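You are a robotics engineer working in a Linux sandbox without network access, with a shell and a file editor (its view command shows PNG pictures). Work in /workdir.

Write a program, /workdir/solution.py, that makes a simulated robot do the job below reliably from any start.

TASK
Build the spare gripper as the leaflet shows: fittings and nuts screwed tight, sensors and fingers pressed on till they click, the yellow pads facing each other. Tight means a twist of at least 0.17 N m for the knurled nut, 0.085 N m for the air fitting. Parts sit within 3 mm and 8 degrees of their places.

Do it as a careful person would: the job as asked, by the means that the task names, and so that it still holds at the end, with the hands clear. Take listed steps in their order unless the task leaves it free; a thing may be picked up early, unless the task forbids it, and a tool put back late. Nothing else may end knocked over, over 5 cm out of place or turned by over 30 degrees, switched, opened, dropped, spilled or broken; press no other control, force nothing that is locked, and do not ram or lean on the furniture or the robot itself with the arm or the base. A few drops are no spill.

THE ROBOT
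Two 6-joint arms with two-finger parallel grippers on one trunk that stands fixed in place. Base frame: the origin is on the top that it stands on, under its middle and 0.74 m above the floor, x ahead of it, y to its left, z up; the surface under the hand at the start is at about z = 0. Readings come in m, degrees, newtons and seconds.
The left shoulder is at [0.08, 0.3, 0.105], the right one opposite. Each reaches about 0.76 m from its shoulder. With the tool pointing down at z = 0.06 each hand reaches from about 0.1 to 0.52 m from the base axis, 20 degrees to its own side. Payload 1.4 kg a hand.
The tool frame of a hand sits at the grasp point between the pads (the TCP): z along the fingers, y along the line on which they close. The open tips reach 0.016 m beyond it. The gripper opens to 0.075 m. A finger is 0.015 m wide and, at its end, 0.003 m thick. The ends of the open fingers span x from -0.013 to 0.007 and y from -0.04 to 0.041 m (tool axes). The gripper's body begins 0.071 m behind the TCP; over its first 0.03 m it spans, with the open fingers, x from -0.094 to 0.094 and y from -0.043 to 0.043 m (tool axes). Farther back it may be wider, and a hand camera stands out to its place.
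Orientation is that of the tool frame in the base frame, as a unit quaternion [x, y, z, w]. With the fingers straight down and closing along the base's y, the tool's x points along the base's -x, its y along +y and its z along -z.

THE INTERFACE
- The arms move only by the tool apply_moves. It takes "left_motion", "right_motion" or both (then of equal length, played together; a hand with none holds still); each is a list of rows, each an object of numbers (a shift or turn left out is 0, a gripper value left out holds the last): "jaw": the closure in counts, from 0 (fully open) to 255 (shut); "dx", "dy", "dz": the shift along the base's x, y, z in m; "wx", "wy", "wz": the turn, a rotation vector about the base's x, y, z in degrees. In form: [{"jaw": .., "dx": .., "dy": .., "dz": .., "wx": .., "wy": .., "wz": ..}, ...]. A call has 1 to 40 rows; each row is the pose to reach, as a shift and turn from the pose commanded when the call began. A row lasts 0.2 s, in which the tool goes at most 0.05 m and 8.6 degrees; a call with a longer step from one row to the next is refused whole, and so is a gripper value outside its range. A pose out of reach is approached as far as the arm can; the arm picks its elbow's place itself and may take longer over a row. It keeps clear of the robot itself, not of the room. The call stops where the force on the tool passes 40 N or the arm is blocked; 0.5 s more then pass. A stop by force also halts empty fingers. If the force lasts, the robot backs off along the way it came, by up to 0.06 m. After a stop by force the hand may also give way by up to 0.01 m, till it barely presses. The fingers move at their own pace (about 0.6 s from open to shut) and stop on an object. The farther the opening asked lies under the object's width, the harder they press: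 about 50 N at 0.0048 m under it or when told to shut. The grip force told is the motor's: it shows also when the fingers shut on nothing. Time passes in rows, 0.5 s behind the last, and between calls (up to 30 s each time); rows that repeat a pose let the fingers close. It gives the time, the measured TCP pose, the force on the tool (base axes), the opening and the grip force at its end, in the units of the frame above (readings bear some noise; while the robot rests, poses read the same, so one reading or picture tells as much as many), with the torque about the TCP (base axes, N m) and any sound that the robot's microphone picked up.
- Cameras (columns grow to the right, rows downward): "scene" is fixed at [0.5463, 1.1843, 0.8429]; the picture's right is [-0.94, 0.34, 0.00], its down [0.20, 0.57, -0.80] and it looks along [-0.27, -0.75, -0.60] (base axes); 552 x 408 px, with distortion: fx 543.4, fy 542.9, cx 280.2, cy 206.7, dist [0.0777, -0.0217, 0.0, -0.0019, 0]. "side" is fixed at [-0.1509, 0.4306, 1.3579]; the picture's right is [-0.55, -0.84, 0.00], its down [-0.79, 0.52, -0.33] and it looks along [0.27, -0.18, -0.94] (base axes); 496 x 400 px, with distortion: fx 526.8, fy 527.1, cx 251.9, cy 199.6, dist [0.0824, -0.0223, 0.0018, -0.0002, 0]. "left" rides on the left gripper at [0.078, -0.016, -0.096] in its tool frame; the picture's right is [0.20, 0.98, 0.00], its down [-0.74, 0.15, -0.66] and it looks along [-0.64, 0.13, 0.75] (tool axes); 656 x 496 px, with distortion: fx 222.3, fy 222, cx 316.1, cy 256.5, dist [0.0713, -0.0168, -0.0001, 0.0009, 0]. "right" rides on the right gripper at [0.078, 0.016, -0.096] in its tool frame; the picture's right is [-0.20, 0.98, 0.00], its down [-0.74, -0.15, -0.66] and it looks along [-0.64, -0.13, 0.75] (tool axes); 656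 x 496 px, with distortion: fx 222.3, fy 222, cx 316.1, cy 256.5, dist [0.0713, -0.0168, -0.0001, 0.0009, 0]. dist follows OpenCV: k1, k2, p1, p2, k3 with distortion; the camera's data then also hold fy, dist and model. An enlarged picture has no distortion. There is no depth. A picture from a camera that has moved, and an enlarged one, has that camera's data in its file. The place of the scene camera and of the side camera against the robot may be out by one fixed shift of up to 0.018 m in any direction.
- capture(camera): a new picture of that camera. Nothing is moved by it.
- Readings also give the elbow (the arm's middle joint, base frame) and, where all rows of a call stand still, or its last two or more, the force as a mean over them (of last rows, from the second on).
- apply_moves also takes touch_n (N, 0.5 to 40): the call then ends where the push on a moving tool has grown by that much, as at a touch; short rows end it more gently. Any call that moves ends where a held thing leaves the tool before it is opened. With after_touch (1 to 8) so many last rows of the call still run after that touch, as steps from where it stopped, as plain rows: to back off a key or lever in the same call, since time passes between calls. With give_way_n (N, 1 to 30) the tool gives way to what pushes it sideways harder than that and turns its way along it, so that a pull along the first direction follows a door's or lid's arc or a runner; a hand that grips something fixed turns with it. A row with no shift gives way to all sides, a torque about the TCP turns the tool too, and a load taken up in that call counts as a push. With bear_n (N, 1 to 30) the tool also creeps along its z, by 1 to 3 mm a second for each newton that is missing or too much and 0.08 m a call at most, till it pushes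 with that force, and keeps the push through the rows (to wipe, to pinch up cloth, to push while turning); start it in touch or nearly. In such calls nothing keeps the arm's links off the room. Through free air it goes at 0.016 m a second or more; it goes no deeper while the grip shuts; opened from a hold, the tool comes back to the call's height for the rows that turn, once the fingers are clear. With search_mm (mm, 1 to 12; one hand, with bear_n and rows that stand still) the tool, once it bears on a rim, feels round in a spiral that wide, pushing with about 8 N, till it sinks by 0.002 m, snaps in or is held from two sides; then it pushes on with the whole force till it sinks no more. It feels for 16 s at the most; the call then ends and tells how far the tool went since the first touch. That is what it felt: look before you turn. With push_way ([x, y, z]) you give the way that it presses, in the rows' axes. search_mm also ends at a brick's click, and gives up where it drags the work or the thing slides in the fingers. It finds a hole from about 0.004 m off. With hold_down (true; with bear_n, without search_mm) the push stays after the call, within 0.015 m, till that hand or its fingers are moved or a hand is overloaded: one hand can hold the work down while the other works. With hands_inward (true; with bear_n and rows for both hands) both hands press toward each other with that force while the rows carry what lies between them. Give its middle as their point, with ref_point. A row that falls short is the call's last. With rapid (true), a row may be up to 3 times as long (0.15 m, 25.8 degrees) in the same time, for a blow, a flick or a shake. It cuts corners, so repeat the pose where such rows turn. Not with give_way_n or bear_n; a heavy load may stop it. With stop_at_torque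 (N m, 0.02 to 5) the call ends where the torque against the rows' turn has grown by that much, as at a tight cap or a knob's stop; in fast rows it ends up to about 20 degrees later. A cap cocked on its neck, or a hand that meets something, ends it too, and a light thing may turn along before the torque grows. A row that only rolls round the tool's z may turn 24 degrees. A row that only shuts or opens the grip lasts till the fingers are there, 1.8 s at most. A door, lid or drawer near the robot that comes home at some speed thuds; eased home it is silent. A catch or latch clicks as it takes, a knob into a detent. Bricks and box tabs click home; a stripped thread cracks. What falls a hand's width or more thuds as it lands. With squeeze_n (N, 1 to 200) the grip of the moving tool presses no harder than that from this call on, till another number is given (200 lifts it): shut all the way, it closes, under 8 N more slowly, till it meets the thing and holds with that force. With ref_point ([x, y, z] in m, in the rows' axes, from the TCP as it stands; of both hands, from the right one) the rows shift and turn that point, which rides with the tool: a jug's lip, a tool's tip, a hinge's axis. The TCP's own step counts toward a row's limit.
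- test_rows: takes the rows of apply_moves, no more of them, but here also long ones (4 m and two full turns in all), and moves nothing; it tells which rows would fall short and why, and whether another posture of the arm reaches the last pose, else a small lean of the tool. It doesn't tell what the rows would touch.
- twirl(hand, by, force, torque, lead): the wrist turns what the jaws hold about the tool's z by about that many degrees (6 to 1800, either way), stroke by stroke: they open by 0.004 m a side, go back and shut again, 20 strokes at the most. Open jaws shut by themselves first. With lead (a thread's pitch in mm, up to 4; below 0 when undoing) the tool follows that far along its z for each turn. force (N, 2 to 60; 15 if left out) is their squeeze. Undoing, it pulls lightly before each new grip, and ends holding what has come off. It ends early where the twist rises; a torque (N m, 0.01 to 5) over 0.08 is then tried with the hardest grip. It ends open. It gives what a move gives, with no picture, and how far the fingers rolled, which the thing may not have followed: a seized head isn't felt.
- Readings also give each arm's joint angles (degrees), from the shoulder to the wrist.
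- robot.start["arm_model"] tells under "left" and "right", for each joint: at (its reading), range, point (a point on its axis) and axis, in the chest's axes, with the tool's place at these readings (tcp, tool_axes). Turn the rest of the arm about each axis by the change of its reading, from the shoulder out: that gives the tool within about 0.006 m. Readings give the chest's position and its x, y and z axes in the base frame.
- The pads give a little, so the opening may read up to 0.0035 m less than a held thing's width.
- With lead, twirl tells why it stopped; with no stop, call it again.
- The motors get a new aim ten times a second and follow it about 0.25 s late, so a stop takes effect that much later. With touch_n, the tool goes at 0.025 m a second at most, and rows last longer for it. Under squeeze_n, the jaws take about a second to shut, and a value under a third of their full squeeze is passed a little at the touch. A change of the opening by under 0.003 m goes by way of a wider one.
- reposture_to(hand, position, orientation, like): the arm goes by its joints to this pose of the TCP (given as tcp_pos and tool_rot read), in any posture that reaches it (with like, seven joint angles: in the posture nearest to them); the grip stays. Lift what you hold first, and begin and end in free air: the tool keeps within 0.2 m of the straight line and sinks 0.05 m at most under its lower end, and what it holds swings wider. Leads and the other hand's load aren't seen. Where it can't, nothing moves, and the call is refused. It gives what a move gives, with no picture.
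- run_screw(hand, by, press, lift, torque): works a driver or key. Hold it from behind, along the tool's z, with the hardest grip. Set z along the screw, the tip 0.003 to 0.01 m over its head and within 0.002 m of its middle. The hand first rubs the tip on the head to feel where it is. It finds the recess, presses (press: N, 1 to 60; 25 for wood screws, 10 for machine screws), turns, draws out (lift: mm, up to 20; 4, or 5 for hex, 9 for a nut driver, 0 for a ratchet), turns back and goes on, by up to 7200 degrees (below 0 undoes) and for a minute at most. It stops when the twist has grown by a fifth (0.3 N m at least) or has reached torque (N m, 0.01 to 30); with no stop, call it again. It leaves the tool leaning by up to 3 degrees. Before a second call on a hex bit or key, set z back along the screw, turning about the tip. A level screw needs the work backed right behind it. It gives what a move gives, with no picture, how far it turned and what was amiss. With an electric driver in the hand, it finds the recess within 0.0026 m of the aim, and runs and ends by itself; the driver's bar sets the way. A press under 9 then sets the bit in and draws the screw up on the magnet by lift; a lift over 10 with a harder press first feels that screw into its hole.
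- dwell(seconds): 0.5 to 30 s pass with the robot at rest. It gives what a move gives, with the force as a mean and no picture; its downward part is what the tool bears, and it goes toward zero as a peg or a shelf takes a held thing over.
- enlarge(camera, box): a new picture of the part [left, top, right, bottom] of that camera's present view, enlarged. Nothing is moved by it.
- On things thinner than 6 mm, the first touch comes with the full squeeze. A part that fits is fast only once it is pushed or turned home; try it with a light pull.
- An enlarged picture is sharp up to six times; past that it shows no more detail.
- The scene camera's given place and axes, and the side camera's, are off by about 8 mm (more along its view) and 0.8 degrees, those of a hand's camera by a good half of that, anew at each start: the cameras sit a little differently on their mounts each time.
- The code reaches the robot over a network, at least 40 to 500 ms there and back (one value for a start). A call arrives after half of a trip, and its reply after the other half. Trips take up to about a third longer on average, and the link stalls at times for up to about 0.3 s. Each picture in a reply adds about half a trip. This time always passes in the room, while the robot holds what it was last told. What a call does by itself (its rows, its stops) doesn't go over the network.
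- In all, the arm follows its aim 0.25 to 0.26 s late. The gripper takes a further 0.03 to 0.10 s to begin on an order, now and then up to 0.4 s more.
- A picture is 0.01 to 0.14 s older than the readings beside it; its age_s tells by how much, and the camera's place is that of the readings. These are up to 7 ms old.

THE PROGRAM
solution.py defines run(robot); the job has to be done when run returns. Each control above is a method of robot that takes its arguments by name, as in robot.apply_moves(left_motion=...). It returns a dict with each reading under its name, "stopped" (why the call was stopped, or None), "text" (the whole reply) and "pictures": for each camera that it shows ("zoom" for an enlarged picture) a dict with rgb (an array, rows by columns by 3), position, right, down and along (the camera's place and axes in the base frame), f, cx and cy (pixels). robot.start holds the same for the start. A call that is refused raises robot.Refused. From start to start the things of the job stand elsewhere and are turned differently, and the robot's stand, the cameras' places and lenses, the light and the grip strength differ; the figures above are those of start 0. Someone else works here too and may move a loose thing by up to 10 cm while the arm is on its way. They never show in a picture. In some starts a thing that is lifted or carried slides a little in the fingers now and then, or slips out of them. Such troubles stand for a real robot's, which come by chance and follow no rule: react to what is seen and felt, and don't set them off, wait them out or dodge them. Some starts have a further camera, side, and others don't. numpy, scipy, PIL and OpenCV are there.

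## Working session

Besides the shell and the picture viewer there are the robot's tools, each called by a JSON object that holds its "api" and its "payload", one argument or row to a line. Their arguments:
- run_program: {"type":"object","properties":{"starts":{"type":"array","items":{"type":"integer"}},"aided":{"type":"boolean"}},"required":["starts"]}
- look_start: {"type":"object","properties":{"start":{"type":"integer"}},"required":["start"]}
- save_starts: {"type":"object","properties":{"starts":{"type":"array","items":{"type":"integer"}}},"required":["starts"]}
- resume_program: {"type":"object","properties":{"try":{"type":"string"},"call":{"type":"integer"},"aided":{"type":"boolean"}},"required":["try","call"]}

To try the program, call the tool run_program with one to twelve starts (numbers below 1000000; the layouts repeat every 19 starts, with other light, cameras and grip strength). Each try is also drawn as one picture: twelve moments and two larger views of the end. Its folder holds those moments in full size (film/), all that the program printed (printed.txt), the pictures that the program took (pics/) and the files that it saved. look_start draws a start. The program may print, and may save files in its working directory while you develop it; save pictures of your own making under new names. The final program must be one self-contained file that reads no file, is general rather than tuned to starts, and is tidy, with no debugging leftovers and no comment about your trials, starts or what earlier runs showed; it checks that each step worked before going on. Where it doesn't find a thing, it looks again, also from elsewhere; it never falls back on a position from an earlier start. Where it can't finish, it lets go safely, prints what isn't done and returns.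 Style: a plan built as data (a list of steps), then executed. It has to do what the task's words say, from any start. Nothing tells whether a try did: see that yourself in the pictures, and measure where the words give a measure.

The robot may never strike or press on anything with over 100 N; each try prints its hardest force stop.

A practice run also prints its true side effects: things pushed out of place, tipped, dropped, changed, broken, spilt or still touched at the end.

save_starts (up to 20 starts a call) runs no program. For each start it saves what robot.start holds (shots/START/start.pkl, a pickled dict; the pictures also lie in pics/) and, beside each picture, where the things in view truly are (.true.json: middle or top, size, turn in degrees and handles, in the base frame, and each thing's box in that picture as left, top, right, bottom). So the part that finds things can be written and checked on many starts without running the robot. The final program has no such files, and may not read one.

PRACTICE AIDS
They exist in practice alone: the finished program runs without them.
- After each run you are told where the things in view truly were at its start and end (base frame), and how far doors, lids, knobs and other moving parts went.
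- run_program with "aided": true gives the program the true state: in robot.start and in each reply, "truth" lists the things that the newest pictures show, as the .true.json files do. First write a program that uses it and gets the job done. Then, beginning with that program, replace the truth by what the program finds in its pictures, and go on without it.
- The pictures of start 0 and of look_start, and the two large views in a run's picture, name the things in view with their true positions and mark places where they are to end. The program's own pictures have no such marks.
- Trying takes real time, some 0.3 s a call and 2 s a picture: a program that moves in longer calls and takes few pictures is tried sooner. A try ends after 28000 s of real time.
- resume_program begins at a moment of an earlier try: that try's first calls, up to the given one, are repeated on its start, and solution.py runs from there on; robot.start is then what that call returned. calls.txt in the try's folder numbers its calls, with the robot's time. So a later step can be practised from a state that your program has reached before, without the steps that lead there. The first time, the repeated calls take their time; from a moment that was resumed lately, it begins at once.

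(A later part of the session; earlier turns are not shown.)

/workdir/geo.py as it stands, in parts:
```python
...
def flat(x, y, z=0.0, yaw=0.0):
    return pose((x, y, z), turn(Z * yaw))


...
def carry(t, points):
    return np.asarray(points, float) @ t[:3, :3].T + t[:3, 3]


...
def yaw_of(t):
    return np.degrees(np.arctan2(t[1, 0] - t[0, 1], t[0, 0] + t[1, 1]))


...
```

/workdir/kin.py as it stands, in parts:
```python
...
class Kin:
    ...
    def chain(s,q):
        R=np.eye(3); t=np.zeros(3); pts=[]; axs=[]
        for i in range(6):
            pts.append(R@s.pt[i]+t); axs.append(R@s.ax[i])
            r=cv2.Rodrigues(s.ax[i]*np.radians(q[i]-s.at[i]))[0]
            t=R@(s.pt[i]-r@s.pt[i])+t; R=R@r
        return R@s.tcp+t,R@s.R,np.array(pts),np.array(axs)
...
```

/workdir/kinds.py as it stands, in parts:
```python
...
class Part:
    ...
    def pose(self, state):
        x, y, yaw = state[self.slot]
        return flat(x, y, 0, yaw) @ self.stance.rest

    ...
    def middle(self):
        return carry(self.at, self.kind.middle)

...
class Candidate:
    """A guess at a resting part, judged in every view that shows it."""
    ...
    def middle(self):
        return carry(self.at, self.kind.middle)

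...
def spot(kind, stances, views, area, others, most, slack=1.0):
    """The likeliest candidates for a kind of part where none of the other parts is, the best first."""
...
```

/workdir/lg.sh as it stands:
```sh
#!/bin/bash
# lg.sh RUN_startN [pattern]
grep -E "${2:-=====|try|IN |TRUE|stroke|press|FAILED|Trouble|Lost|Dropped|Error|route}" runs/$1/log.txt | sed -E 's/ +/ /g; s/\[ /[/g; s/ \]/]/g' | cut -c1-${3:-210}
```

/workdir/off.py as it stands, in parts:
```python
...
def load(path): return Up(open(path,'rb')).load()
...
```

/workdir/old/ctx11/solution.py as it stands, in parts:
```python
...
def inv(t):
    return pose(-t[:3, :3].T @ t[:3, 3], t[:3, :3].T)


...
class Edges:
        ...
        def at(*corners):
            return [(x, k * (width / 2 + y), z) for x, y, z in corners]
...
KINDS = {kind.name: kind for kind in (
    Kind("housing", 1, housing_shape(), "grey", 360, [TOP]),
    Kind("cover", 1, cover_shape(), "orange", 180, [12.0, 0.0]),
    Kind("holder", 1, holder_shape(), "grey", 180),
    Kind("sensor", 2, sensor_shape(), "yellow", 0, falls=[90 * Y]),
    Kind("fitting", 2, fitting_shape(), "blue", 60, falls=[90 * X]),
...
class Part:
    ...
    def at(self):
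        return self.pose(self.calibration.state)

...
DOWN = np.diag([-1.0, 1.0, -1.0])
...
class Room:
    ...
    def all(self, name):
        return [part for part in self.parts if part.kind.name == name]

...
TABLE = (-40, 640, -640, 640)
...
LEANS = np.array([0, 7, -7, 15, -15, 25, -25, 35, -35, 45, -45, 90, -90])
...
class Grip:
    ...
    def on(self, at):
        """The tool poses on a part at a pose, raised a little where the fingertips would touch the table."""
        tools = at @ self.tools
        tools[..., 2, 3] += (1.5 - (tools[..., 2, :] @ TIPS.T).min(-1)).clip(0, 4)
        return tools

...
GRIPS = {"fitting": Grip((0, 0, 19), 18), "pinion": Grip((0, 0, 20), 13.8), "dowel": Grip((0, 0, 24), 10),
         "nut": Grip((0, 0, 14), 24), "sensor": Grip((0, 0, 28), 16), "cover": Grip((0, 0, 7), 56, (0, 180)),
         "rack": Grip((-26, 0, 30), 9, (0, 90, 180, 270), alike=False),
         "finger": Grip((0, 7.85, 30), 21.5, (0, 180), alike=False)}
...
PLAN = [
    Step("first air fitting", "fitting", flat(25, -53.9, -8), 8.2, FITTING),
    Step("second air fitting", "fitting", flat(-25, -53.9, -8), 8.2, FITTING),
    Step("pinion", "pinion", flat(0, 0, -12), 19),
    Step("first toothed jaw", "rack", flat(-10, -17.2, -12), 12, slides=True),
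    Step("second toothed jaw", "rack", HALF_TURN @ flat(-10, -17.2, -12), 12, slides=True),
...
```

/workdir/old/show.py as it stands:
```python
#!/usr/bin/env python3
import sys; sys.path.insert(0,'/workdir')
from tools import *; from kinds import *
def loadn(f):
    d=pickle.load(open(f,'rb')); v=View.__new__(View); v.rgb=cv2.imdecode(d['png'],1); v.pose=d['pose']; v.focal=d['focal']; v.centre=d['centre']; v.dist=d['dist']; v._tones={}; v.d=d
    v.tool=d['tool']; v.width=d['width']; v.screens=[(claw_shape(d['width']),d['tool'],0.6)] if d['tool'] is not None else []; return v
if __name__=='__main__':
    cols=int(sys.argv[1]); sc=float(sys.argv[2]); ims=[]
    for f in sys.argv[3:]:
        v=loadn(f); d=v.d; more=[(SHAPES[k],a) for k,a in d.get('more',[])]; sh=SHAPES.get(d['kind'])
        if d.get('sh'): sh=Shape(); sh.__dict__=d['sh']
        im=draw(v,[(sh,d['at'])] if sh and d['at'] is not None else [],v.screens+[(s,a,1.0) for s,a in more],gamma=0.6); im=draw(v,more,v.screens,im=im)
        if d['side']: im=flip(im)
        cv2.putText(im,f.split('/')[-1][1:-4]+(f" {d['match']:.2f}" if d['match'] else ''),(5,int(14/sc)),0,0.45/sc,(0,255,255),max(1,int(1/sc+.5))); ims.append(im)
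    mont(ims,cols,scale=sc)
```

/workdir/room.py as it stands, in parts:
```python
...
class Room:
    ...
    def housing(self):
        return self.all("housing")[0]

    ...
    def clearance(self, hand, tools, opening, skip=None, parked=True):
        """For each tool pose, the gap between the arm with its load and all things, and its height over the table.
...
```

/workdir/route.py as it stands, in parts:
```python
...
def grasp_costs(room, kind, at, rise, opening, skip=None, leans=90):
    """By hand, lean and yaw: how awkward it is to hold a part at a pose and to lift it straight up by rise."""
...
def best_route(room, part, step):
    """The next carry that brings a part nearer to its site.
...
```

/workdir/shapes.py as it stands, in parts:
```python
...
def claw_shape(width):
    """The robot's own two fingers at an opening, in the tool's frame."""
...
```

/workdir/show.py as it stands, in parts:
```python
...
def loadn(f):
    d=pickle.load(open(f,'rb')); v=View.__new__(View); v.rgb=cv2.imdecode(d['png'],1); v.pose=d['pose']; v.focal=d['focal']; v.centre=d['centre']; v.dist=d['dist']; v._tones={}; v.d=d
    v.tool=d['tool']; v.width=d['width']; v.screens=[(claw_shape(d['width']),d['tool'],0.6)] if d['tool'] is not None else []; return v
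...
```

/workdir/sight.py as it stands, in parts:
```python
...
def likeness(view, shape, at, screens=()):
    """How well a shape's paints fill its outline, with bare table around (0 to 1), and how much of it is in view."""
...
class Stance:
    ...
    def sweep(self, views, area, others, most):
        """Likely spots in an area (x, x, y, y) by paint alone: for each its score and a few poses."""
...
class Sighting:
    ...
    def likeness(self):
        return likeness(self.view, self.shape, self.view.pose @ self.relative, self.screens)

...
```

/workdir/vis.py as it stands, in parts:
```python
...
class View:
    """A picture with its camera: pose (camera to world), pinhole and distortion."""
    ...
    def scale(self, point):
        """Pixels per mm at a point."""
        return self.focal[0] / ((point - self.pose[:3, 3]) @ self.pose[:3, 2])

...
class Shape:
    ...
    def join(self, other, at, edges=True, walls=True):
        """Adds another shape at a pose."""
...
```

```bash
cd /workdir && cat arm.py; awk '/===== second knurled/,0' runs/030_start134/log.txt | grep -v "housing \[" | cut -c1-170 | awk 'NR>=22 && NR<34 || (NR>=95 && NR<108)'; for s in 133 136 137 138 141 146 148 149 150 151; do echo $s $(awk '/===== first knurled/,/===== second knurled/' runs/030_start$s/log.txt | grep stroke | awk '{print $4}' | sort -n | uniq -c | sort -rn | head -1) / $(awk '/===== second knurled/,/===== first sensor/' runs/030_start$s/log.txt | grep stroke | awk '{print $4}' | sort -n | uniq -c | sort -rn | head -1) / $(awk '/===== first air/,/===== pinion/' runs/030_start$s/log.txt | grep stroke | awk '{print $4}' | sort -n | uniq -c | sort -rn | head -2); done
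```

```text
from geo import *

DOWN = np.diag([-1.0, 1.0, -1.0])
JOINTS = [0, 1, 3, 4, 5, 6]


def upright(place, yaw, lean=0.0):
    """A tool pose that points down, turned by yaw and leaning about the line on which the fingers close."""
    return pose(place, turn(Z * yaw) @ turn(-Y * lean) @ DOWN)


def dot(a, b):
    return (a * b).sum(-1, keepdims=True)


class Chain:
    """An arm's kinematics: a turning foot, three joints in one upright plane, a side joint and a roll."""

    def __init__(self, model, chest, tool):
        points = (np.array(model["point"])[JOINTS] + chest) * 1000
        wrist = points[5] + tool[:3, 2] * ((points[4] - points[5]) @ tool[:3, 2])
        self.foot, self.wrist = points[0] * (1, 1, 0), carry(inv(tool), wrist) * (1, 0, 1)
        self.shoulder = np.linalg.norm((points[1] - points[0])[:2]), points[1, 2]
        self.upper, self.fore, self.drop = np.linalg.norm(np.diff([*points[1:4], wrist], axis=0), axis=1)
        joints, _, axes = self.posture(tool)
        signs = np.sign(dot(axes, np.array(model["axis"])[JOINTS]))
        self.limits = np.sort(joints[:, None] + signs * (np.array(model["range"]) - np.c_[model["at"]])[JOINTS])
        self.limits[0] = np.clip(self.limits[0], -125, 125)

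    def posture(self, tools):
        """The joints' angles, points and axes for tool poses; the angles are nan out of reach."""
        wrist, back = tools[..., :3, 3] + tools[..., :3, :3] @ self.wrist, -tools[..., :3, 2]
        bearing = np.arctan2(wrist[..., 1:2] - self.foot[1], wrist[..., :1] - self.foot[0])
        out, across = X * np.cos(bearing) + Y * np.sin(bearing), Y * np.cos(bearing) - X * np.sin(bearing)
        pitch = np.arctan2(dot(back, out), back[..., 2:])
        ahead, up = out * np.cos(pitch) - Z * np.sin(pitch), out * np.sin(pitch) + Z * np.cos(pitch)
        shoulder, knuckle = self.foot + out * self.shoulder[0] + Z * self.shoulder[1], wrist + self.drop * up
        span = np.linalg.norm(knuckle - shoulder, axis=-1, keepdims=True)
        cosine = (self.upper ** 2 + span ** 2 - self.fore ** 2) / (2 * self.upper * span)
        upper = np.arctan2(dot(knuckle - shoulder, out), (knuckle - shoulder)[..., 2:]) - np.arccos(cosine.clip(-1, 1))
        elbow = shoulder + self.upper * (out * np.sin(upper) + Z * np.cos(upper))
        fore = np.where(cosine < 1, np.arctan2(dot(knuckle - elbow, out), (knuckle - elbow)[..., 2:]), np.nan)
        roll = np.arctan2(dot(ahead, -tools[..., :3, 1]), dot(ahead, -tools[..., :3, 0]))
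        joints = np.concatenate([bearing, upper, fore - upper, pitch - fore, np.arcsin(dot(back, -across).clip(-1, 1)), roll], -1)
        points = np.stack([0 * out + self.foot, shoulder, elbow, knuckle, wrist, wrist], -2)
        return np.degrees(joints), points, np.stack([0 * out + Z, across, across, across, ahead, back], -2)

    def margin(self, tools, offsets=0.0):
        """How many degrees the joints keep from their limits; negative where a pose can't be taken."""
        joints = self.posture(tools)[0] - offsets
        return np.nan_to_num(np.minimum(joints - self.limits[:, 0], self.limits[:, 1] - joints).min(-1), nan=-99)

    def slopes(self, tool):
        """The tool's step (mm, degrees) for one degree of each joint."""
        _, points, axes = self.posture(tool)
        return np.r_[np.radians(np.cross(axes, tool[:3, 3] - points)).T, axes.T]

    def polar(self, tool):
        """A tool pose as the wrist's bearing and radius, the tool's height, and its pitch, side turn and roll."""
        joints, points, axes = self.posture(tool)
        pitch = np.degrees(np.arctan2(-axes[4, 2], np.cross(axes[4], axes[1])[2]))
        return np.r_[joints[0], np.linalg.norm((points[5] - self.foot)[:2]), tool[2, 3], pitch, joints[4:]]

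    def tool(self, polar):
        bearing, radius, height, pitch, side, roll = polar
        rot = turn(Z * bearing) @ turn(Y * pitch) @ turn(X * side) @ turn(Z * roll) @ DOWN
        place = self.foot + turn(Z * bearing) @ X * radius - rot @ self.wrist
        return pose((place[0], place[1], height), rot)

    def sweep(self, start, end, pace=1.0):
        """Tool poses along the arm's natural way between two, at pace 1 as the rows of a move."""
        a, b = self.polar(start), self.polar(end)
        fine = [self.tool(a + (b - a) * share) for share in np.linspace(0, 1, 5)]
        steps = np.array([gap(after, before) for before, after in zip(fine, fine[1:])])
        count = int(4 * np.linalg.norm((steps / (36, 36, 36, 7.5, 7.5, 7.5)).reshape(-1, 3), axis=1).max() / pace) + 1
        return [self.tool(a + (b - a) * (i + 1) / count) for i in range(count)]
[767 982s] held 0.75 news [-0.4  -0.26  2.67  2.45 -0.36 -0.  ] surprise 3.9 taken [ 1.3  -0.01  0.31  0.41 -0.05 -0.  ]
[767 982s] range nut -0.46 [ 5.27 -1.3  13.54]
[771 986s] held 0.8 news [-0.16  0.13  2.41  1.26 -0.12 -0.  ] surprise 2.6 taken [1.35 0.07 0.26 0.36 0.02 0.  ]
[778 993s] try 0 settled [-0.16 -0.06 -0.76] landed [-0.51  0.68 13.99] end [-0.51  0.68 13.99  0.23  0.06 -0.03] f [-2.1  1.9  0.3] 
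[782 996s] held 0.8 news [-0.09  0.13  2.35  1.22 -0.04 -0.  ] surprise 2.5 taken [1.36 0.07 0.25 0.35 0.04 0.  ]
[785 1000s] try 1 settled [-0.03 -0.44  0.09] landed [ 0.7  -0.1  10.82] end [ 0.71 -0.61  5.14 -0.07  0.24 -0.04] f [ 2.4 -1.5  1.8] 
[786 1001s] stroke 20 20 [ 0.49 -1.04  5.21] [-4.5  1.4 -3.2] 0.02 False  TRUE [-0.  -1.2  6. ] yaw -82 tilt 0 H [0.389, 0.029] -179.0
[795 1010s] stroke 25 44 [ 1.64 -0.33  7.46] [-1.6  0.9 -0.1] 0.02 False  TRUE [-0.  -1.2  6. ] yaw -107 tilt 0 H [0.389, 0.029] -179.0
[801 1016s] stroke 25 70 [-2.51  2.56  6.28] [ 1.7 -2.1 -0.7] 0.04 False  TRUE [0.4 0.4 6. ] yaw -131 tilt 0 H [0.392, 0.029] 179.0
[810 1024s] stroke 20 90 [ 0.71 -1.04  5.84] [-4.3  2.7 -0.6] 0.06 False  TRUE [0.4 0.4 6. ] yaw -151 tilt 0 H [0.392, 0.029] 179.0
[817 1030s] stroke 20 109 [ 0.52 -1.13  5.88] [-2.9  1.3  0.2] 0.04 False  TRUE [0.4 0.4 6. ] yaw -170 tilt 0 H [0.392, 0.029] 179.0
[824 1036s] stroke 20 129 [ 0.9  -0.69  6.08] [-3.7  1.2  0.1] 0.04 False  TRUE [0.4 0.4 6. ] yaw 171 tilt 0 H [0.392, 0.029] 179.0
[1273 1451s] stroke 15 1076 [-1.03 -1.08  5.09] [ 5.  -3.6  1.3] 0.09 False  TRUE [0.  0.1 3. ] yaw -58 tilt 0 H [0.4, 0.027] 174.0
[1282 1459s] stroke 20 1095 [-6.28  3.38  3.14] [ 4.4 -3.3  1. ] 0.06 False  TRUE [0.1 0.1 3. ] yaw -77 tilt 0 H [0.405, 0.025] 170.0
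[1291 1469s] stroke 10 1104 [-1.21  1.14  3.04] [-4.2  4.4  0.1] 0.05 False  TRUE [ 1.1 -0.2  3. ] yaw -87 tilt 0 H [0.407, 0.024] 168.0
[1296 1474s] STOP left left hand out of reach, approached as far as the arm can: row 1 (row 1: joint 4 at its end (1 is at the shoulder); short by 0.005 m and 3.0 degrees
[1296 1474s] TROUBLE the left hand doesn't get to its place in ['mount', 'screw', 'turn_back', 'settle']
[1297 1475s] STOP left left hand out of reach, approached as far as the arm can: row 2 (row 2: joint 4 at its end (1 is at the shoulder); short by 0.009 m and 0.0 degrees
[1298 1476s] travel left 24 -45.3 [478.44  24.47 117.93]
[1298 1476s] TROUBLE there is no clear way for the left arm in ['mount', 'regrip', 'approach', 'travel']
[1299 1478s] STOP left left hand out of reach, approached as far as the arm can: row 2 (row 2: joint 4 at its end (1 is at the shoulder); short by 0.009 m and 0.0 degrees
[1300 1479s] travel left 24 -38.5 [478.44  24.47 117.93]
[1300 1479s] TROUBLE there is no clear way for the left arm in ['mount', 'regrip', 'approach', 'travel']
[1300 1479s] travel left 24 -38.5 [478.44  24.47 117.93]
[1300 1479s] TROUBLE there is no clear way for the left arm in ['mount', 'regrip', 'approach', 'travel']
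133 11 180 / 10 180 / 10 180 1 125
136 11 180 / 12 180 / 10 180 2 120
137 12 180 / 11 180 / 10 180 2 115
138 11 180 / 11 180 / 10 180 1 125
141 11 180 / 55 10 / 10 180 1 130
146 15 60 / 25 55 / 10 180 2 120
148 11 180 / 12 180 / 21 30 10 35
149 11 180 / 12 180 / 10 180 1 127
150 10 180 / 11 180 / 10 180 1 125
151 11 180 / 12 180 / 10 180 2 120
```

```bash
cd /workdir && cat off.py; cat > t64.py <<'E'
from off import *
for path,i in (('030_start134/ck_9.pk',9),('030_start141/ck_9.pk',9),('030_start148/ck_0.pk',0),('030_start146/ck_9.pk',9),('030_start146/ck_8.pk',8)):
    B=load('runs/'+path)[1]; room=B.room; step=PLAN[i]; kind=KINDS[step.kind]
    c=grasp_costs(room,kind,room.housing.at@step.site,step.entry+4,GRIPS[kind.name].width+step.play,leans=35)
    print(path,(room.housing.at@step.site)[:3,3], room.hands[0].chain.wrist, room.hands[0].chain.limits.round().tolist() if i==0 else '')
    for s in (0,1):
        for l in range(9):
            if (c[s,l]<40).any(): print('LR'[s],f'{LEANS[l]:3d}',''.join('.' if not x<40 else str(int(min(x/4,9))) for x in c[s,l]))
E
OMP_NUM_THREADS=1 python3 t64.py
```

```text
# offline: exec the built solution in this namespace
import os; os.environ['OMP_NUM_THREADS']='1'
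exec(compile(open('/workdir/solution.py').read(),'solution.py','exec'),globals())
import glob
class _R: n=0; t=0; truth=None; truths=[[]]
ROBOT=_R(); QUIET=[True]
def say(*a):
    if not QUIET[0]: print(*a)
def note(*a,**k): pass
class Pk2(Pk):
    def persistent_id(s,o):
        if type(o).__name__=='Replay': return ('robot',)
        if isinstance(o,type) and globals().get(o.__name__) is o and o.__module__=='off': return ('cls',o.__name__)
        return super().persistent_id(o)
def load(path): return Up(open(path,'rb')).load()
def unpack(r): return {**r,'pictures':{k:{**p,'rgb':cv2.imdecode(p['png'],1)} for k,p in r['pictures'].items()}}
class Replay:
    def __init__(s,i):
        d=pickle.load(open(sorted(glob.glob(f'/workdir/runs/*_start{i}/survey.pkl'))[-1],'rb')); s.start=unpack(d['start']); s.log=d['log']; s.i=0
    def __getattr__(s,name):
        def call(**kw):
            n,k,r=s.log[s.i]; s.i+=1; assert n==name,(n,name); return unpack(r)
        return call
def surveyed(i):
    R=Replay(i); B=Builder(R); views=[]
    for h in B.room.hands:
        for j in range(7):
            while R.log[R.i][0]=='apply_moves' and (j or R.log[R.i+1][0]=='apply_moves' and R.log[R.i+2][0]=='apply_moves'): h.take(R.apply_moves())
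            if j==0:
                if R.log[R.i+1][0]=='apply_moves': h.take(R.apply_moves())
                h.aim=h.read; h.find_camera()
            views.append(h.look())
        h.table=table_colour(views[-7:]); h.reply=None
    B.finder.calibrate(views); B.finder.take_stock(views,TABLE); return B
030_start134/ck_9.pk [461.12  41.3   46.  ] [ -44.07    0.   -166.49] 
L   0 ..21............11......
L   7 .....2........21........
L  -7 ..22............11......
L  15 ....221111122212........
L -15 ..23............21......
L  25 ....322222222222........
L -25 .833............225.....
L  35 ....333333333333........
L -35 .9..............435.....
R  25 ............2222222.....
R -25 .......2..............3.
R  35 ...........333333333....
R -35 .......3................
030_start141/ck_9.pk [115.72 -39.12  46.  ] [ -44.05    0.   -166.43] 
L   0 12........1211111111..11
L   7 24........2222111111...2
L  -7 22..........222122222212
L  15 26........4222222222...2
L -15 22............3......322
L  25 4..........333222323...3
L -25 336...................43
L  35 7..........433333333...5
L -35 .4......................
R   0 1111111121124.......22..
R   7 211111111122........4...
R  -7 12122212............2211
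R  15 222222222223........6...
R -15 22233323...........63222
R  25 33222222222.............
R -25 3..................43333
R  35 .4333333334.............
R -35 .............6..........
030_start148/ck_0.pk [415.81   2.68  30.  ] [ -44.33    0.   -166.42] [[-125.0, 125.0], [-88.0, 118.0], [-12.0, 161.0], [-254.0, -78.0], [-88.0, 88.0], [-118.0, 118.0]]
L   0 14.......41111.......111
L   7 2........621111111111111
L  -7 13.......4112.........21
L  15 3.........32222222222222
L -15 23.......422...........2
L  25 ...........3333333333333
L -25 33.......433...........3
L  35 ...........4444443344444
L -35 33.......5.............4
R   0 ....212........21.......
R   7 2222224........322222222
R  -7 .....22........12.......
R  15 22223............2222222
R -15 .....226.......22.......
R  25 33333............3333333
R -25 .....337.......33.......
R  35 44444............4444433
R -35 .....537.......34.......
030_start146/ck_9.pk [201.67 120.67  46.  ] [ -43.69   -0.   -166.4 ] 
L   0 11111102.......201011001
L   7 11111114.......411111111
L  -7 11111111.......111111111
L  15 2211112.........22111112
L -15 222222114.....5222222222
L  25 2222225.........522222..
L -25 .34432223.....43222344..
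L  35 333334...........43333..
L -35 ....43333.....43333.....
R   0 1111........2212........
R   7 2221111111122224........
R  -7 122..........212........
R  15 .32222121122222.........
R -15 22...........322.......5
R  25 .4222222222323..........
R -25 33............33.......5
R  35 ..333333333334..........
R -35 .5............438.......
030_start146/ck_8.pk [328.71  52.72  46.  ] [ -43.69   -0.   -166.4 ] 
L   0 11000001........21000011
L   7 11111111........41111111
L  -7 221111114.......21111122
L  15 22111113........51111112
L -15 ....21124.......32112...
L  25 22222225.........3222222
L -25 .....2234......73222....
L  35 3333333...........333333
L -35 ......34.........44.....
R   0 111.......11113........1
R   7 221111111112124........2
R  -7 12..........222........1
R  15 22111111111222..........
R -15 2...........223.......42
R  25 3222222222223...........
R -25 3...........334.......43
R  35 .333333333333...........
R -35 3.....................53
```

```bash
cd /workdir && awk '/===== second knurled/,/===== first sensor/' runs/030_start141/log.txt | grep -E "route|stroke|TROUBLE|try|STOP" | cut -c1-170 | awk 'NR<10 || (NR>60 && NR<72)'; ./lg.sh 030_start146 "finger" 170 | tail -32
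```

```text
[640 996s] route right 0.6 lean 0 None
[664 1031s] try 0 settled [-0.33 -0.34  0.16] landed [ 1.03 -0.22 13.78] end [ 1.03 -0.22 13.78 -0.76 -0.15 -0.02] f [-0.1 -1.3  4.4] 
[670 1038s] try 1 settled [0.55 0.06 0.  ] landed [-1.76 -1.03  5.7 ] end [-1.76 -1.03  5.7  -1.41  0.7  -0.06] f [ 0.7 -5.4 -1.6] 
[671 1043s] stroke 140 139 [ 1.6  -1.83  5.91] [ 1.1  0.1 -2.9] -0.01 False  TRUE [ 0.6 -0.   6. ] yaw 72 tilt 0 H [0.178, -0.008] 19.0
[679 1057s] stroke 180 318 [-0.8  -0.51  4.55] [-1.2 -0.8 -1.6] 0.03 False  TRUE [ 0.6 -0.   5. ] yaw -107 tilt 0 H [0.178, -0.008] 19.0
[688 1072s] stroke 180 497 [-1.57 -0.42  4.21] [-2.  -3.  -0.9] 0.01 False  TRUE [-0.4  0.3  5. ] yaw 74 tilt 0 H [0.178, -0.008] 19.0
[695 1082s] stroke 10 507 [-0.32 -0.25  4.36] [-0.2 -1.3  0.6] 0.08 False  TRUE [-0.4  0.3  5. ] yaw 65 tilt 0 H [0.178, -0.008] 19.0
[702 1093s] stroke 180 686 [-1.52 -0.35  3.89] [ 0.8  0.3 -0.2] 0.01 False  TRUE [-0.4  0.3  4. ] yaw -115 tilt 0 H [0.178, -0.008] 19.0
[710 1107s] stroke 180 865 [-1.58 -0.49  3.47] [0.6 2.8 2.3] 0.0 False  TRUE [-0.4  0.3  4. ] yaw 66 tilt 0 H [0.178, -0.008] 19.0
[1120 1565s] stroke 10 1337 [ 0.78 -0.47  2.1 ] [-0.5  0.2 -0.1] 0.03 False  TRUE [0.4 0.2 2. ] yaw -49 tilt 0 H [0.177, -0.01] 21.0
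[1127 1573s] stroke 10 1346 [-0.99  0.04  2.21] [ 0.  -0.1 -0.3] 0.01 False  TRUE [0.4 0.2 2. ] yaw -58 tilt 0 H [0.177, -0.01] 21.0
[1135 1582s] stroke 10 1356 [-0.07 -1.05  2.11] [-0.7 -0.8 -0.4] 0.02 False  TRUE [0.4 0.2 2. ] yaw -68 tilt 0 H [0.177, -0.01] 21.0
[1141 1589s] stroke 10 1366 [-0.47 -0.68  1.97] [ 0.5 -2.2  0.4] 0.03 False  TRUE [0.4 0.2 2. ] yaw -78 tilt 0 H [0.177, -0.01] 21.0
[1148 1597s] stroke 10 1376 [-0.14 -0.46  2.22] [-0.1  1.6  1.7] 0.08 False  TRUE [0.4 0.2 2. ] yaw -88 tilt 0 H [0.177, -0.01] 21.0
[1154 1604s] TROUBLE there is no room to turn the second knurled nut in ['mount', 'screw']
[1168 1632s] stroke 145 1521 [ 0.06 -1.44  0.11] [ 0.  -2.   1.5] 0.04 False  TRUE [0.4 0.2 2. ] yaw 127 tilt 0 H [0.177, -0.01] 21.0
[1175 1644s] stroke 150 1670 [-0.57 -1.21  0.66] [ 0.6 -0.5  0.4] 0.02 False  TRUE [ 0.1 -0.7  1. ] yaw -23 tilt 0 H [0.177, -0.009] 21.0
[1182 1656s] stroke 150 1819 [-0.39 -0.96  0.3 ] [-0.3  0.1  0. ] 0.0 False  TRUE [ 0.1 -0.7  1. ] yaw -172 tilt 0 H [0.177, -0.009] 21.0
[1189 1669s] stroke 155 1973 [-1.02 -0.37 -0.03] [ 0.8  5.4 -2.3] 0.06 False  TRUE [ 0.1 -0.7  1. ] yaw 35 tilt 0 H [0.177, -0.009] 21.0
[1197 1682s] stroke 155 2128 [-1.57  0.36 -0.61] [ 2.3  3.5 -2.2] -0.04 False  TRUE [ 0.1 -0.7  0. ] yaw -118 tilt 0 H [0.177, -0.009] 21.0
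[38 51s] found finger 0 [455.68 213.09 34.] -141 0.69 true [-2.7 -3.1] yaw -143.0 tilt 0
[42 98s] inspect finger 1 [565.79 431.85 8.82] 0.38 -> 0.23 0.3 proof 0.23 true [-26.8 -8.9] yaw -178.0 tilt 0
[44 102s] inspect finger 2 [562.02 433.38 10.43] 0.35 -> 0.13 0.16 proof 0.13 true [-23. -10.4] yaw -178.0 tilt 0
[1162 1451s] ===== first finger cpu 190
[1164 1460s] see finger [-0.44 0.61 -1.04 0.31 -0.79 -1.76] 0.77 0.67
[1168 1465s] see finger [5.42 -2.99 0.41 -0.22 -0.62 -5.51] 0.69 0.62
[1225 1527s] CHECK finger [-0.66 0.05 -0.21] 0.78 TRUE [-0.9 0. 0.] yaw 0 tilt 0 H [0.263, 0.088] -40.0
[1225 1527s] ===== second finger cpu 200
[1317 1762s] inspect finger 1 [549.33 436.81 7.17] 0.4 -> 0.09 0.19 proof 0.15 true [-10.3 -13.8] yaw -178.0 tilt 0
[1317 1762s] FAILED the finger can't be found ['steps:2199', 'carry_out:2101', 'mount:2074', 'fetch:1873', 'require:1469', 'search:1481']
```

```bash
cd /workdir && cat show.py | head -50; ls runs/030_start146/n*over* | wc -l; ls runs/030_start146/n00[34]*; ./show.py 3 0.5 runs/030_start146/n004[24]_inspect.pkl runs/030_start146/n1317_inspect.pkl; ls runs/030_start146/pics | head -24 | tr '\n' ' '
```

```text
#!/usr/bin/env python3
import sys; sys.path.insert(0,'/workdir')
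from tools import *; from kinds import *
SHAPES={k:v.shape for k,v in KINDS.items()}
def loadn(f):
    d=pickle.load(open(f,'rb')); v=View.__new__(View); v.rgb=cv2.imdecode(d['png'],1); v.pose=d['pose']; v.focal=d['focal']; v.centre=d['centre']; v.dist=d['dist']; v._tones={}; v.d=d
    v.tool=d['tool']; v.width=d['width']; v.screens=[(claw_shape(d['width']),d['tool'],0.6)] if d['tool'] is not None else []; return v
if __name__=='__main__':
    cols=int(sys.argv[1]); sc=float(sys.argv[2]); ims=[]
    for f in sys.argv[3:]:
        v=loadn(f); d=v.d; more=[(SHAPES[k],a) for k,a in d.get('more',[])]; sh=SHAPES.get(d['kind'])
        if d.get('sh'): sh=Shape(); sh.__dict__=d['sh']
        im=draw(v,[(sh,d['at'])] if sh and d['at'] is not None else [],v.screens+[(s,a,1.0) for s,a in more],gamma=0.6); im=draw(v,more,v.screens,im=im)
        if d['side']: im=flip(im)
        cv2.putText(im,f.split('/')[-1][1:-4]+(f" {d['match']:.2f}" if d['match'] else ''),(5,int(14/sc)),0,0.45/sc,(0,255,255),max(1,int(1/sc+.5))); ims.append(im)
    mont(ims,cols,scale=sc)
42
runs/030_start146/n0040_inspect.pkl
runs/030_start146/n0042_inspect.pkl
runs/030_start146/n0044_inspect.pkl
runs/030_start146/n0047_inspect.pkl
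runs/030_start146/n0049_see.pkl
000_left.json 000_left.png 000_right.json 000_right.png 000_scene.json 000_scene.png 000_side.json 000_side.png 003_zoom.json 003_zoom.png 005_zoom.json 005_zoom.png 008_zoom.json 008_zoom.png 010_zoom.json 010_zoom.png 013_zoom.json 013_zoom.png 015_zoom.json 015_zoom.png 018_zoom.json 018_zoom.png 020_zoom.json 020_zoom.png 
```

View /workdir/v/a.png

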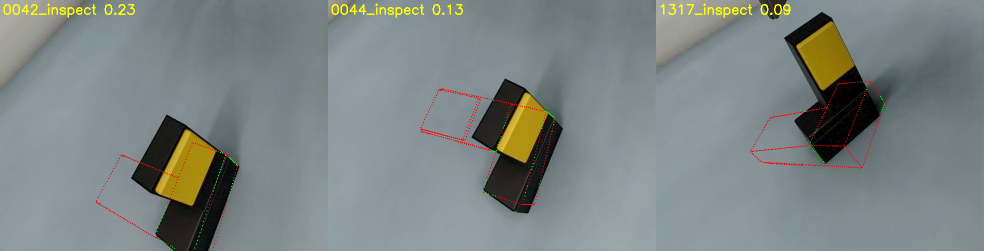

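```bash
cd /workdir && cat > t65.py <<'E'
from off import *
import show,sys
class H_: pass
def over(d,B,pat='over*'):
    out=[]
    for f in sorted(glob.glob(f'runs/{d}/n*_{pat}.pkl')):
        v=show.loadn(f); w=View.__new__(View); w.__dict__=v.__dict__; w.hand=H_(); w.hand.table=B.room.hands[v.d['side']=='right'].table; w.screens=[(claw_shape(round(v.width)),v.tool,0.6)]; w.f=f; out.append(w)
    return out
if __name__=='__main__':
  B=load('runs/030_start146/ck_13.pk')[1]; V=over('030_start146',B); K=KINDS['finger']; T=flat(539,423,0,-178)
  for vs in (V[:14],V[14:28],V[28:]):
    print([ (round(v.scale(T[:3,3]),1),np.round(likeness(v,K.shape,T),2).tolist()) for v in vs if likeness(v,K.shape,T)[1]>0.05])
    for sc,poses in K.stances[0].sweep(vs,TABLE,B.room.parts,8): print('  ',round(sc,2),[(p[:2,3].round().tolist(),round(yaw_of(p))) for p in poses], [round(Candidate(K,K.stances[0],p,vs,B.room.parts).worth,2) for p in poses])
    print([(c.middle.round().tolist(),round(yaw_of(c.at)),K.stances.index(c.stance),round(c.worth,2)) for c in spot(K,K.stances,vs,TABLE,B.room.parts,4)])
E
python3 t65.py
```

```text
[(np.float64(0.6), [0.34, 1.0]), (np.float64(1.3), [0.43, 0.83]), (np.float64(1.1), [0.5, 0.81]), (np.float64(0.8), [0.41, 1.0])]
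   0.5 [([276.0, 568.0], -75), ([280.0, 564.0], -105), ([274.0, 558.0], -135), ([274.0, 572.0], -45), ([260.0, 568.0], 75), ([264.0, 574.0], 30)] [np.float64(0.15), np.float64(0.12), np.float64(0.12), np.float64(0.16), np.float64(0.13), np.float64(0.15)]
   0.48 [([-24.0, -70.0], -105)] [np.float64(0.26)]
   0.45 [([-18.0, -30.0], -105), ([-2.0, -20.0], -15), ([-16.0, -32.0], -75), ([-10.0, -38.0], -165), ([-10.0, -28.0], -135), ([-14.0, -28.0], 150)] [np.float64(0.23), np.float64(0.18), np.float64(0.22), np.float64(0.17), np.float64(0.2), np.float64(0.16)]
   0.44 [([268.0, 640.0], -75), ([262.0, 630.0], -165), ([264.0, 640.0], -45)] [np.float64(0.29), np.float64(0.21), np.float64(0.29)]
   0.41 [([410.0, 354.0], -15), ([418.0, 354.0], 30), ([414.0, 360.0], -45), ([416.0, 352.0], 75)] [np.float64(0.16), np.float64(0.17), np.float64(0.14), np.float64(0.13)]
   0.39 [([30.0, -30.0], -165), ([24.0, -30.0], 165), ([26.0, -18.0], 45), ([16.0, -14.0], -30), ([34.0, -20.0], -60), ([30.0, -30.0], 135)] [np.float64(0.14), np.float64(0.1), np.float64(0.13), np.float64(0.17), np.float64(0.19), np.float64(0.1)]
   0.39 [([-10.0, 238.0], -75), ([-10.0, 242.0], -45)] [np.float64(0.25), np.float64(0.3)]
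   0.39 [([4.0, -16.0], -15), ([18.0, -4.0], -165), ([22.0, 2.0], -45), ([6.0, -26.0], -120), ([24.0, 2.0], -75), ([-16.0, 4.0], 90)] [np.float64(0.18), np.float64(0.14), np.float64(0.21), np.float64(0.17), np.float64(0.21), np.float64(0.09)]
[([564.0, 428.0, 10.0], -6, 1, np.float64(0.53)), ([569.0, 441.0, 11.0], -155, 2, np.float64(0.39)), ([552.0, 417.0, 8.0], -37, 1, np.float64(0.31)), ([530.0, 422.0, 22.0], 50, 3, np.float64(0.3)), ([536.0, 444.0, 15.0], -73, 4, np.float64(0.27)), ([564.0, 446.0, 11.0], -132, 2, np.float64(0.25)), ([522.0, 423.0, 16.0], 17, 3, np.float64(0.24))]
[(np.float64(0.6), [0.3, 1.0]), (np.float64(0.5), [0.23, 1.0]), (np.float64(0.5), [0.29, 1.0]), (np.float64(0.4), [0.25, 1.0]), (np.float64(1.1), [0.42, 0.96])]
   0.57 [([26.0, 406.0], -60), ([28.0, 398.0], -90), ([28.0, 406.0], -30)] [np.float64(0.15), np.float64(0.15), np.float64(0.17)]
   0.53 [([-12.0, 8.0], 90), ([-10.0, 6.0], 120), ([-16.0, 2.0], 150), ([-2.0, 10.0], -45), ([-14.0, -6.0], 180), ([8.0, 10.0], -90)] [np.float64(0.19), np.float64(0.19), np.float64(0.15), np.float64(0.14), np.float64(0.15), np.float64(0.14)]
   0.47 [([14.0, 10.0], -60), ([20.0, 6.0], -120), ([10.0, 10.0], -90), ([20.0, 14.0], -30), ([22.0, 22.0], 0), ([32.0, 14.0], 180)] [np.float64(0.15), np.float64(0.15), np.float64(0.14), np.float64(0.17), np.float64(0.2), np.float64(0.15)]
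   0.45 [([-12.0, -116.0], 105), ([-12.0, -100.0], 75), ([4.0, -104.0], -60), ([4.0, -102.0], -90), ([-4.0, -98.0], -15)] [np.float64(0.15), np.float64(0.13), np.float64(0.19), np.float64(0.19), np.float64(0.19)]
   0.45 [([-22.0, -42.0], -120), ([-34.0, -30.0], 30), ([-18.0, -44.0], -90), ([-18.0, -38.0], -60), ([-26.0, -32.0], -150), ([-10.0, -32.0], 180)] [np.float64(0.17), np.float64(0.11), np.float64(0.16), np.float64(0.14), np.float64(0.17), np.float64(0.14)]
   0.42 [([274.0, 534.0], 180), ([272.0, 530.0], -150), ([264.0, 542.0], 75)] [np.float64(0.18), np.float64(0.15), np.float64(0.18)]
   0.42 [([-40.0, 190.0], -105)] [np.float64(0.1)]
   0.4 [([-16.0, -80.0], -75), ([-18.0, -86.0], -105), ([-34.0, -72.0], 60), ([-36.0, -76.0], 90), ([-36.0, -86.0], 135), ([-2.0, -94.0], -30)] [np.float64(0.26), np.float64(0.27), np.float64(0.1), np.float64(0.11), np.float64(0.12), np.float64(0.18)]
[([566.0, 426.0, 10.0], -9, 1, np.float64(0.55)), ([521.0, 415.0, 19.0], 91, 3, np.float64(0.36)), ([-50.0, -387.0, 19.0], -172, 3, np.float64(0.33)), ([57.0, 320.0, 19.0], 54, 3, np.float64(0.26)), ([500.0, 423.0, 19.0], -62, 3, np.float64(0.25)), ([57.0, 234.0, 19.0], 91, 3, np.float64(0.23))]
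[(np.float64(0.5), [0.3, 1.0]), (np.float64(0.8), [0.49, 0.84]), (np.float64(0.8), [0.42, 1.0]), (np.float64(1.1), [0.47, 1.0])]
   0.5 [([32.0, -4.0], -15), ([16.0, 2.0], 15), ([34.0, -6.0], -45)] [np.float64(0.2), np.float64(0.16), np.float64(0.22)]
   0.48 [([-14.0, -100.0], -105), ([-10.0, -110.0], -75), ([-20.0, -116.0], -135), ([-32.0, -104.0], 75)] [np.float64(0.29), np.float64(0.27), np.float64(0.22), np.float64(0.12)]
   0.45 [([96.0, -340.0], -120), ([94.0, -340.0], -90), ([96.0, -342.0], -150)] [np.float64(0.24), np.float64(0.23), np.float64(0.23)]
   0.42 [([-30.0, -14.0], 15), ([-24.0, -10.0], -15), ([-20.0, -18.0], 135), ([-26.0, -24.0], 165), ([-14.0, -12.0], 105)] [np.float64(0.13), np.float64(0.16), np.float64(0.14), np.float64(0.17), np.float64(0.11)]
   0.42 [([4.0, -374.0], 60), ([14.0, -390.0], -135), ([2.0, -378.0], 90), ([18.0, -386.0], -105), ([2.0, -386.0], 120), ([8.0, -372.0], 30)] [np.float64(0.16), np.float64(0.23), np.float64(0.15), np.float64(0.25), np.float64(0.16), np.float64(0.19)]
   0.4 [([338.0, 106.0], -30), ([332.0, 106.0], 30), ([332.0, 106.0], 0), ([334.0, 88.0], -165), ([340.0, 88.0], -120), ([342.0, 92.0], -90)] [np.float64(0.2), np.float64(0.24), np.float64(0.21), np.float64(0.42), np.float64(0.3), np.float64(0.23)]
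   0.4 [([0.0, -282.0], 90), ([0.0, -292.0], 120)] [np.float64(0.15), np.float64(0.16)]
   0.39 [([598.0, -58.0], 120), ([602.0, -56.0], 90), ([612.0, -46.0], -15), ([596.0, -54.0], 60), ([604.0, -62.0], 165), ([614.0, -46.0], 15)] [np.float64(0.07), np.float64(0.08), np.float64(0.09), np.float64(0.08), np.float64(0.07), np.float64(0.09)]
[([558.0, 438.0, 2.0], 30, 1, np.float64(0.61)), ([568.0, 434.0, 8.0], 12, 1, np.float64(0.55)), ([558.0, 441.0, 15.0], -29, 4, np.float64(0.46)), ([551.0, 421.0, 19.0], 102, 3, np.float64(0.38)), ([547.0, 428.0, 18.0], -54, 4, np.float64(0.34)), ([530.0, 412.0, 20.0], -37, 3, np.float64(0.32)), ([341.0, 83.0, 35.0], -163, 0, np.float64(0.27))]
```

```bash
cd /workdir && ./lg.sh 030_start135 "dowel|holder" 150 | head -12; awk '/===== second dowel/,0' runs/030_start135/log.txt | sed -E 's/ +/ /g' | cut -c1-200 | head -34; ls runs/030_start135/n*see.pkl | tail -16 | head -5
```

```text
[38 59s] found holder 0 [401.29 -306.7 13.] 70 0.81 true [-1.3 2.7] yaw -110.0 tilt 0
[42 104s] inspect dowel 0 [174.81 -222.07 13.86] 0.56 -> 0.61 0.61 proof 0.7 true [-0.8 1.1] yaw -32.0 tilt 0
[42 104s] found dowel 0 [174.56 -222.19 14.] 0 0.6 true [-0.6 1.2] yaw -32.0 tilt 0
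[44 111s] inspect dowel 0 [362.87 -368.47 14.13] 0.53 -> 0.73 0.52 proof 0.54 true [0.1 -2.5] yaw 20.0 tilt 0
[44 111s] found dowel 0 [364.21 -372.59 14.] -1 0.6 true [-1.2 1.6] yaw 20.0 tilt 0
[336 537s] ===== first dowel pin cpu 85
[339 544s] see dowel [0.64 0.03 0.14 -0.5 -0.22 0.45] 0.45 0.58
[344 550s] see dowel [-0.29 -0.34 0.19 -0.48 -0.36 0.06] 0.48 0.55
[357 569s] range dowel -0.87 [-3.74 -0.92 11.43]
[403 621s] CHECK dowel [0.34 -0.14 -0.16] 0.52 TRUE [0.7 0.7 0.] yaw 74 tilt 0 H [0.278, 0.004] 74.0
[403 621s] ===== second dowel pin cpu 90
[406 632s] see dowel [0.06 0.4 -0.33 0.02 -0.08 0.11] 0.42 0.52
[403 621s] ===== second dowel pin cpu 90
[403 621s] travel right 4 2.3 [ 364.1 -372.1 79. ]
[406 632s] see dowel [ 0.06 0.4 -0.33 0.02 -0.08 0.11] 0.42 0.52
[406 632s] route right 9.2 lean 0 None
[409 636s] see dowel [-0.1 0.16 0.34 0.01 -0.12 0.31] 0.58 0.57
[414 641s] at grasp [-0.07 -0.73 -4.61 -0.64 0.34 -0.12] true [-1. 0.7] yaw 20.0 tilt 0
[415 643s] missed p [ 371.88 -373.93 23.72] lag [ 7.7 -1.5 -2.2] f [-0.5 -0.2 7.5] tq [-0.09 -0.07 0. ] w 0.0 g 36 
[416 644s] TROUBLE the dowel isn't where it was in ['mount', 'fetch', 'pick', '__init__']
[418 646s] travel right 1 2.0 [ 294.14 -452.61 134.47]
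[420 655s] travel right 1 16.4 [ 216.73 -370.94 152.27]
[422 658s] travel right 1 11.0 [ 475.64 -390.5 139.66]
[424 663s] travel right 1 39.5 [ 340.62 -357.91 124.11]
[426 665s] travel right 1 14.3 [ 393.43 -340.48 90.87]
[428 670s] inspect dowel 1 [ 383.88 -375.52 3.29] 0.44 -> 0.76 0.48 proof 0.56 true [-2.9 1.5] yaw 74.0 tilt 90
[428 670s] found dowel 1 [ 379.66 -374.43 5. ] 164 0.6 true [1.3 0.4] yaw 74.0 tilt 90
[428 670s] travel right 1 3.3 [ 363.26 -369.7 60.29]
[430 676s] see dowel [-1.1 -0.9 0.29 0.11 0.35 -0.63] 0.7 0.46
[430 676s] route right 129.2 lean 45 [145. -75. 0.]
[434 682s] STOP right stops so far: 1, the hardest at 40 N | stopped in row 3 (right hand): the force on the tool passed its limit at 40 N (the readings are from after the stop); the commanded pose is
[435 682s] see dowel [-0.24 1.67 -0.35 0.08 0.28 0.44] 0.67 0.48
[436 684s] TROUBLE the right hand doesn't get to its place in ['mount', 'fetch', 'pick', 'settle']
[438 686s] travel right 1 2.0 [ 362.22 -368.92 60.29]
[440 690s] see dowel [ 0.3 0.05 0.21 0.1 0.34 -0.01] 0.7 0.48
[440 690s] route right 152.8 lean 45 [145. -75. 0.]
[442 694s] TROUBLE the right hand doesn't get to its place in ['mount', 'fetch', 'pick', 'settle']
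[444 696s] travel right 1 3.3 [ 362.66 -368.95 60.29]
[446 700s] see dowel [-0.04 -1.1 -0.15 0.09 0.31 -0.24] 0.68 0.44
[446 700s] route right 170.4 lean 45 [145. -75. 0.]
[449 705s] STOP right stops so far: 2, the hardest at 40 N | stopped in row 3 (right hand): the force on the tool passed its limit at 40 N (the readings are from after the stop); the commanded pose is
[450 705s] see dowel [-0.19 0.72 -0.27 0.08 0.27 0.05] 0.66 0.44
[451 707s] TROUBLE the right hand doesn't get to its place in ['mount', 'fetch', 'pick', 'settle']
[453 709s] travel right 1 1.8 [ 368.82 -371. 62. ]
[455 714s] see dowel [ 2.13 -1.36 1.75 0.11 0.38 0.12] 0.72 0.45
[455 714s] route right 173.4 lean 90 [ 205. -196. 5.]
runs/030_start135/n0450_see.pkl
runs/030_start135/n0455_see.pkl
runs/030_start135/n0460_see.pkl
runs/030_start135/n0465_see.pkl
runs/030_start135/n0470_see.pkl
```

```bash
cd /workdir && ./show.py 4 0.45 runs/030_start135/n0044_inspect.pkl runs/030_start135/n040[69]_see.pkl runs/030_start135/n0428_inspect.pkl runs/030_start135/n043[05]_see.pkl runs/030_start135/n04{18,20}*over*.pkl 2>&1 | tail -1; ./show.py 3 0.5 runs/030_start135/n0044_inspect.pkl runs/030_start135/n040[69]_see.pkl runs/030_start135/n0428_inspect.pkl runs/030_start135/n043[05]_see.pkl; cat > t66.py <<'E'
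from off import *
B=load('runs/030_start135/ck_6.pk')[1]; room=B.room; p=room.all('dowel')[0]; H=room.all('holder')[0]
print(carry(inv(H.at),p.middle), H.at[:3,3], yaw_of(H.at), [ (q.kind.name,carry(inv(p.at),q.middle).round()) for q in room.parts if np.linalg.norm(q.middle-p.middle)<100])
g=GRIPS['dowel']; c=grasp_costs(room,p.kind,p.at,10,g.opening,p); tools=g.on(p.at)
for l in range(5):
    cl=room.clearance(room.hands[1],tools[l],g.opening,p)[0]
    print(LEANS[l],' '.join('  .' if not x<99 else f'{x:3.0f}' for x in c[1,l])); print('  ',' '.join(f'{x:3.0f}' for x in cl))
r=best_route(room,p,PLAN[6]); print(r.cost,yaw_of(p.at@r.grasp@inv(pose(rot=DOWN))),yaw_of(p.at))
E
python3 t66.py
```

```text
FileNotFoundError: [Errno 2] No such file or directory: 'runs/030_start135/n0418*over*.pkl'
[-75.34  12.2   14.  ] [ 401.3  -305.46    0.  ] 70.02882002993437 [('holder', array([37., 67., 13.])), ('sensor', array([-51.,  62.,  24.])), ('dowel', array([-0., -0., 14.]))]
0  67  65  61  60  55  12  59  66   .   .   .   .   .   .   .  71  12  10  56  61  66  68  68  67
    -7  -6  -4  -4  -1   0  -3  -4  -6  -7  -7  -7  -8  -7  -5  -3   0   2  -2  -5  -7  -8  -8  -7
7  69  67  63  60  56  14  60  73   .   .   .   .   .   .   .   .  14  13  58  63  67  69  69  69
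    -7  -7  -5  -3  -1   0  -3  -4  -6  -7  -7  -7  -8  -7  -5  -3   0   1  -2  -4  -6  -7  -7  -7
-7  68  66  63  62  56  55  60  65   .   .   .   .   .   .   .  68  55  12  58  64  68  68  68  68
    -7  -6  -5  -4  -1  -0  -3  -5  -5  -7  -7  -7  -7  -7  -6  -3  -0   1  -2  -5  -7  -7  -7  -7
15  69  69  66  61  58  16  61   .   .   .   .   .   .   .   .   .  61  16  59  65  68  71  71  70
    -7  -7  -5  -3  -1   1  -2  -4  -6  -7  -7  -7  -7  -6  -5  -3  -1   1  -2  -5  -6  -7  -7  -7
-15  71  67  67  64  59  60  62  68   .   .   .   .   .   .   .  66  57  15  61  67  69  69  71  71
    -7  -6  -5  -4  -2  -2  -3  -5  -5  -6  -7  -7  -7  -6  -6  -4  -1   1  -3  -5  -6  -6  -7  -7
13.497227398979463 -105.5300968715039 -0.5300968715039028
```

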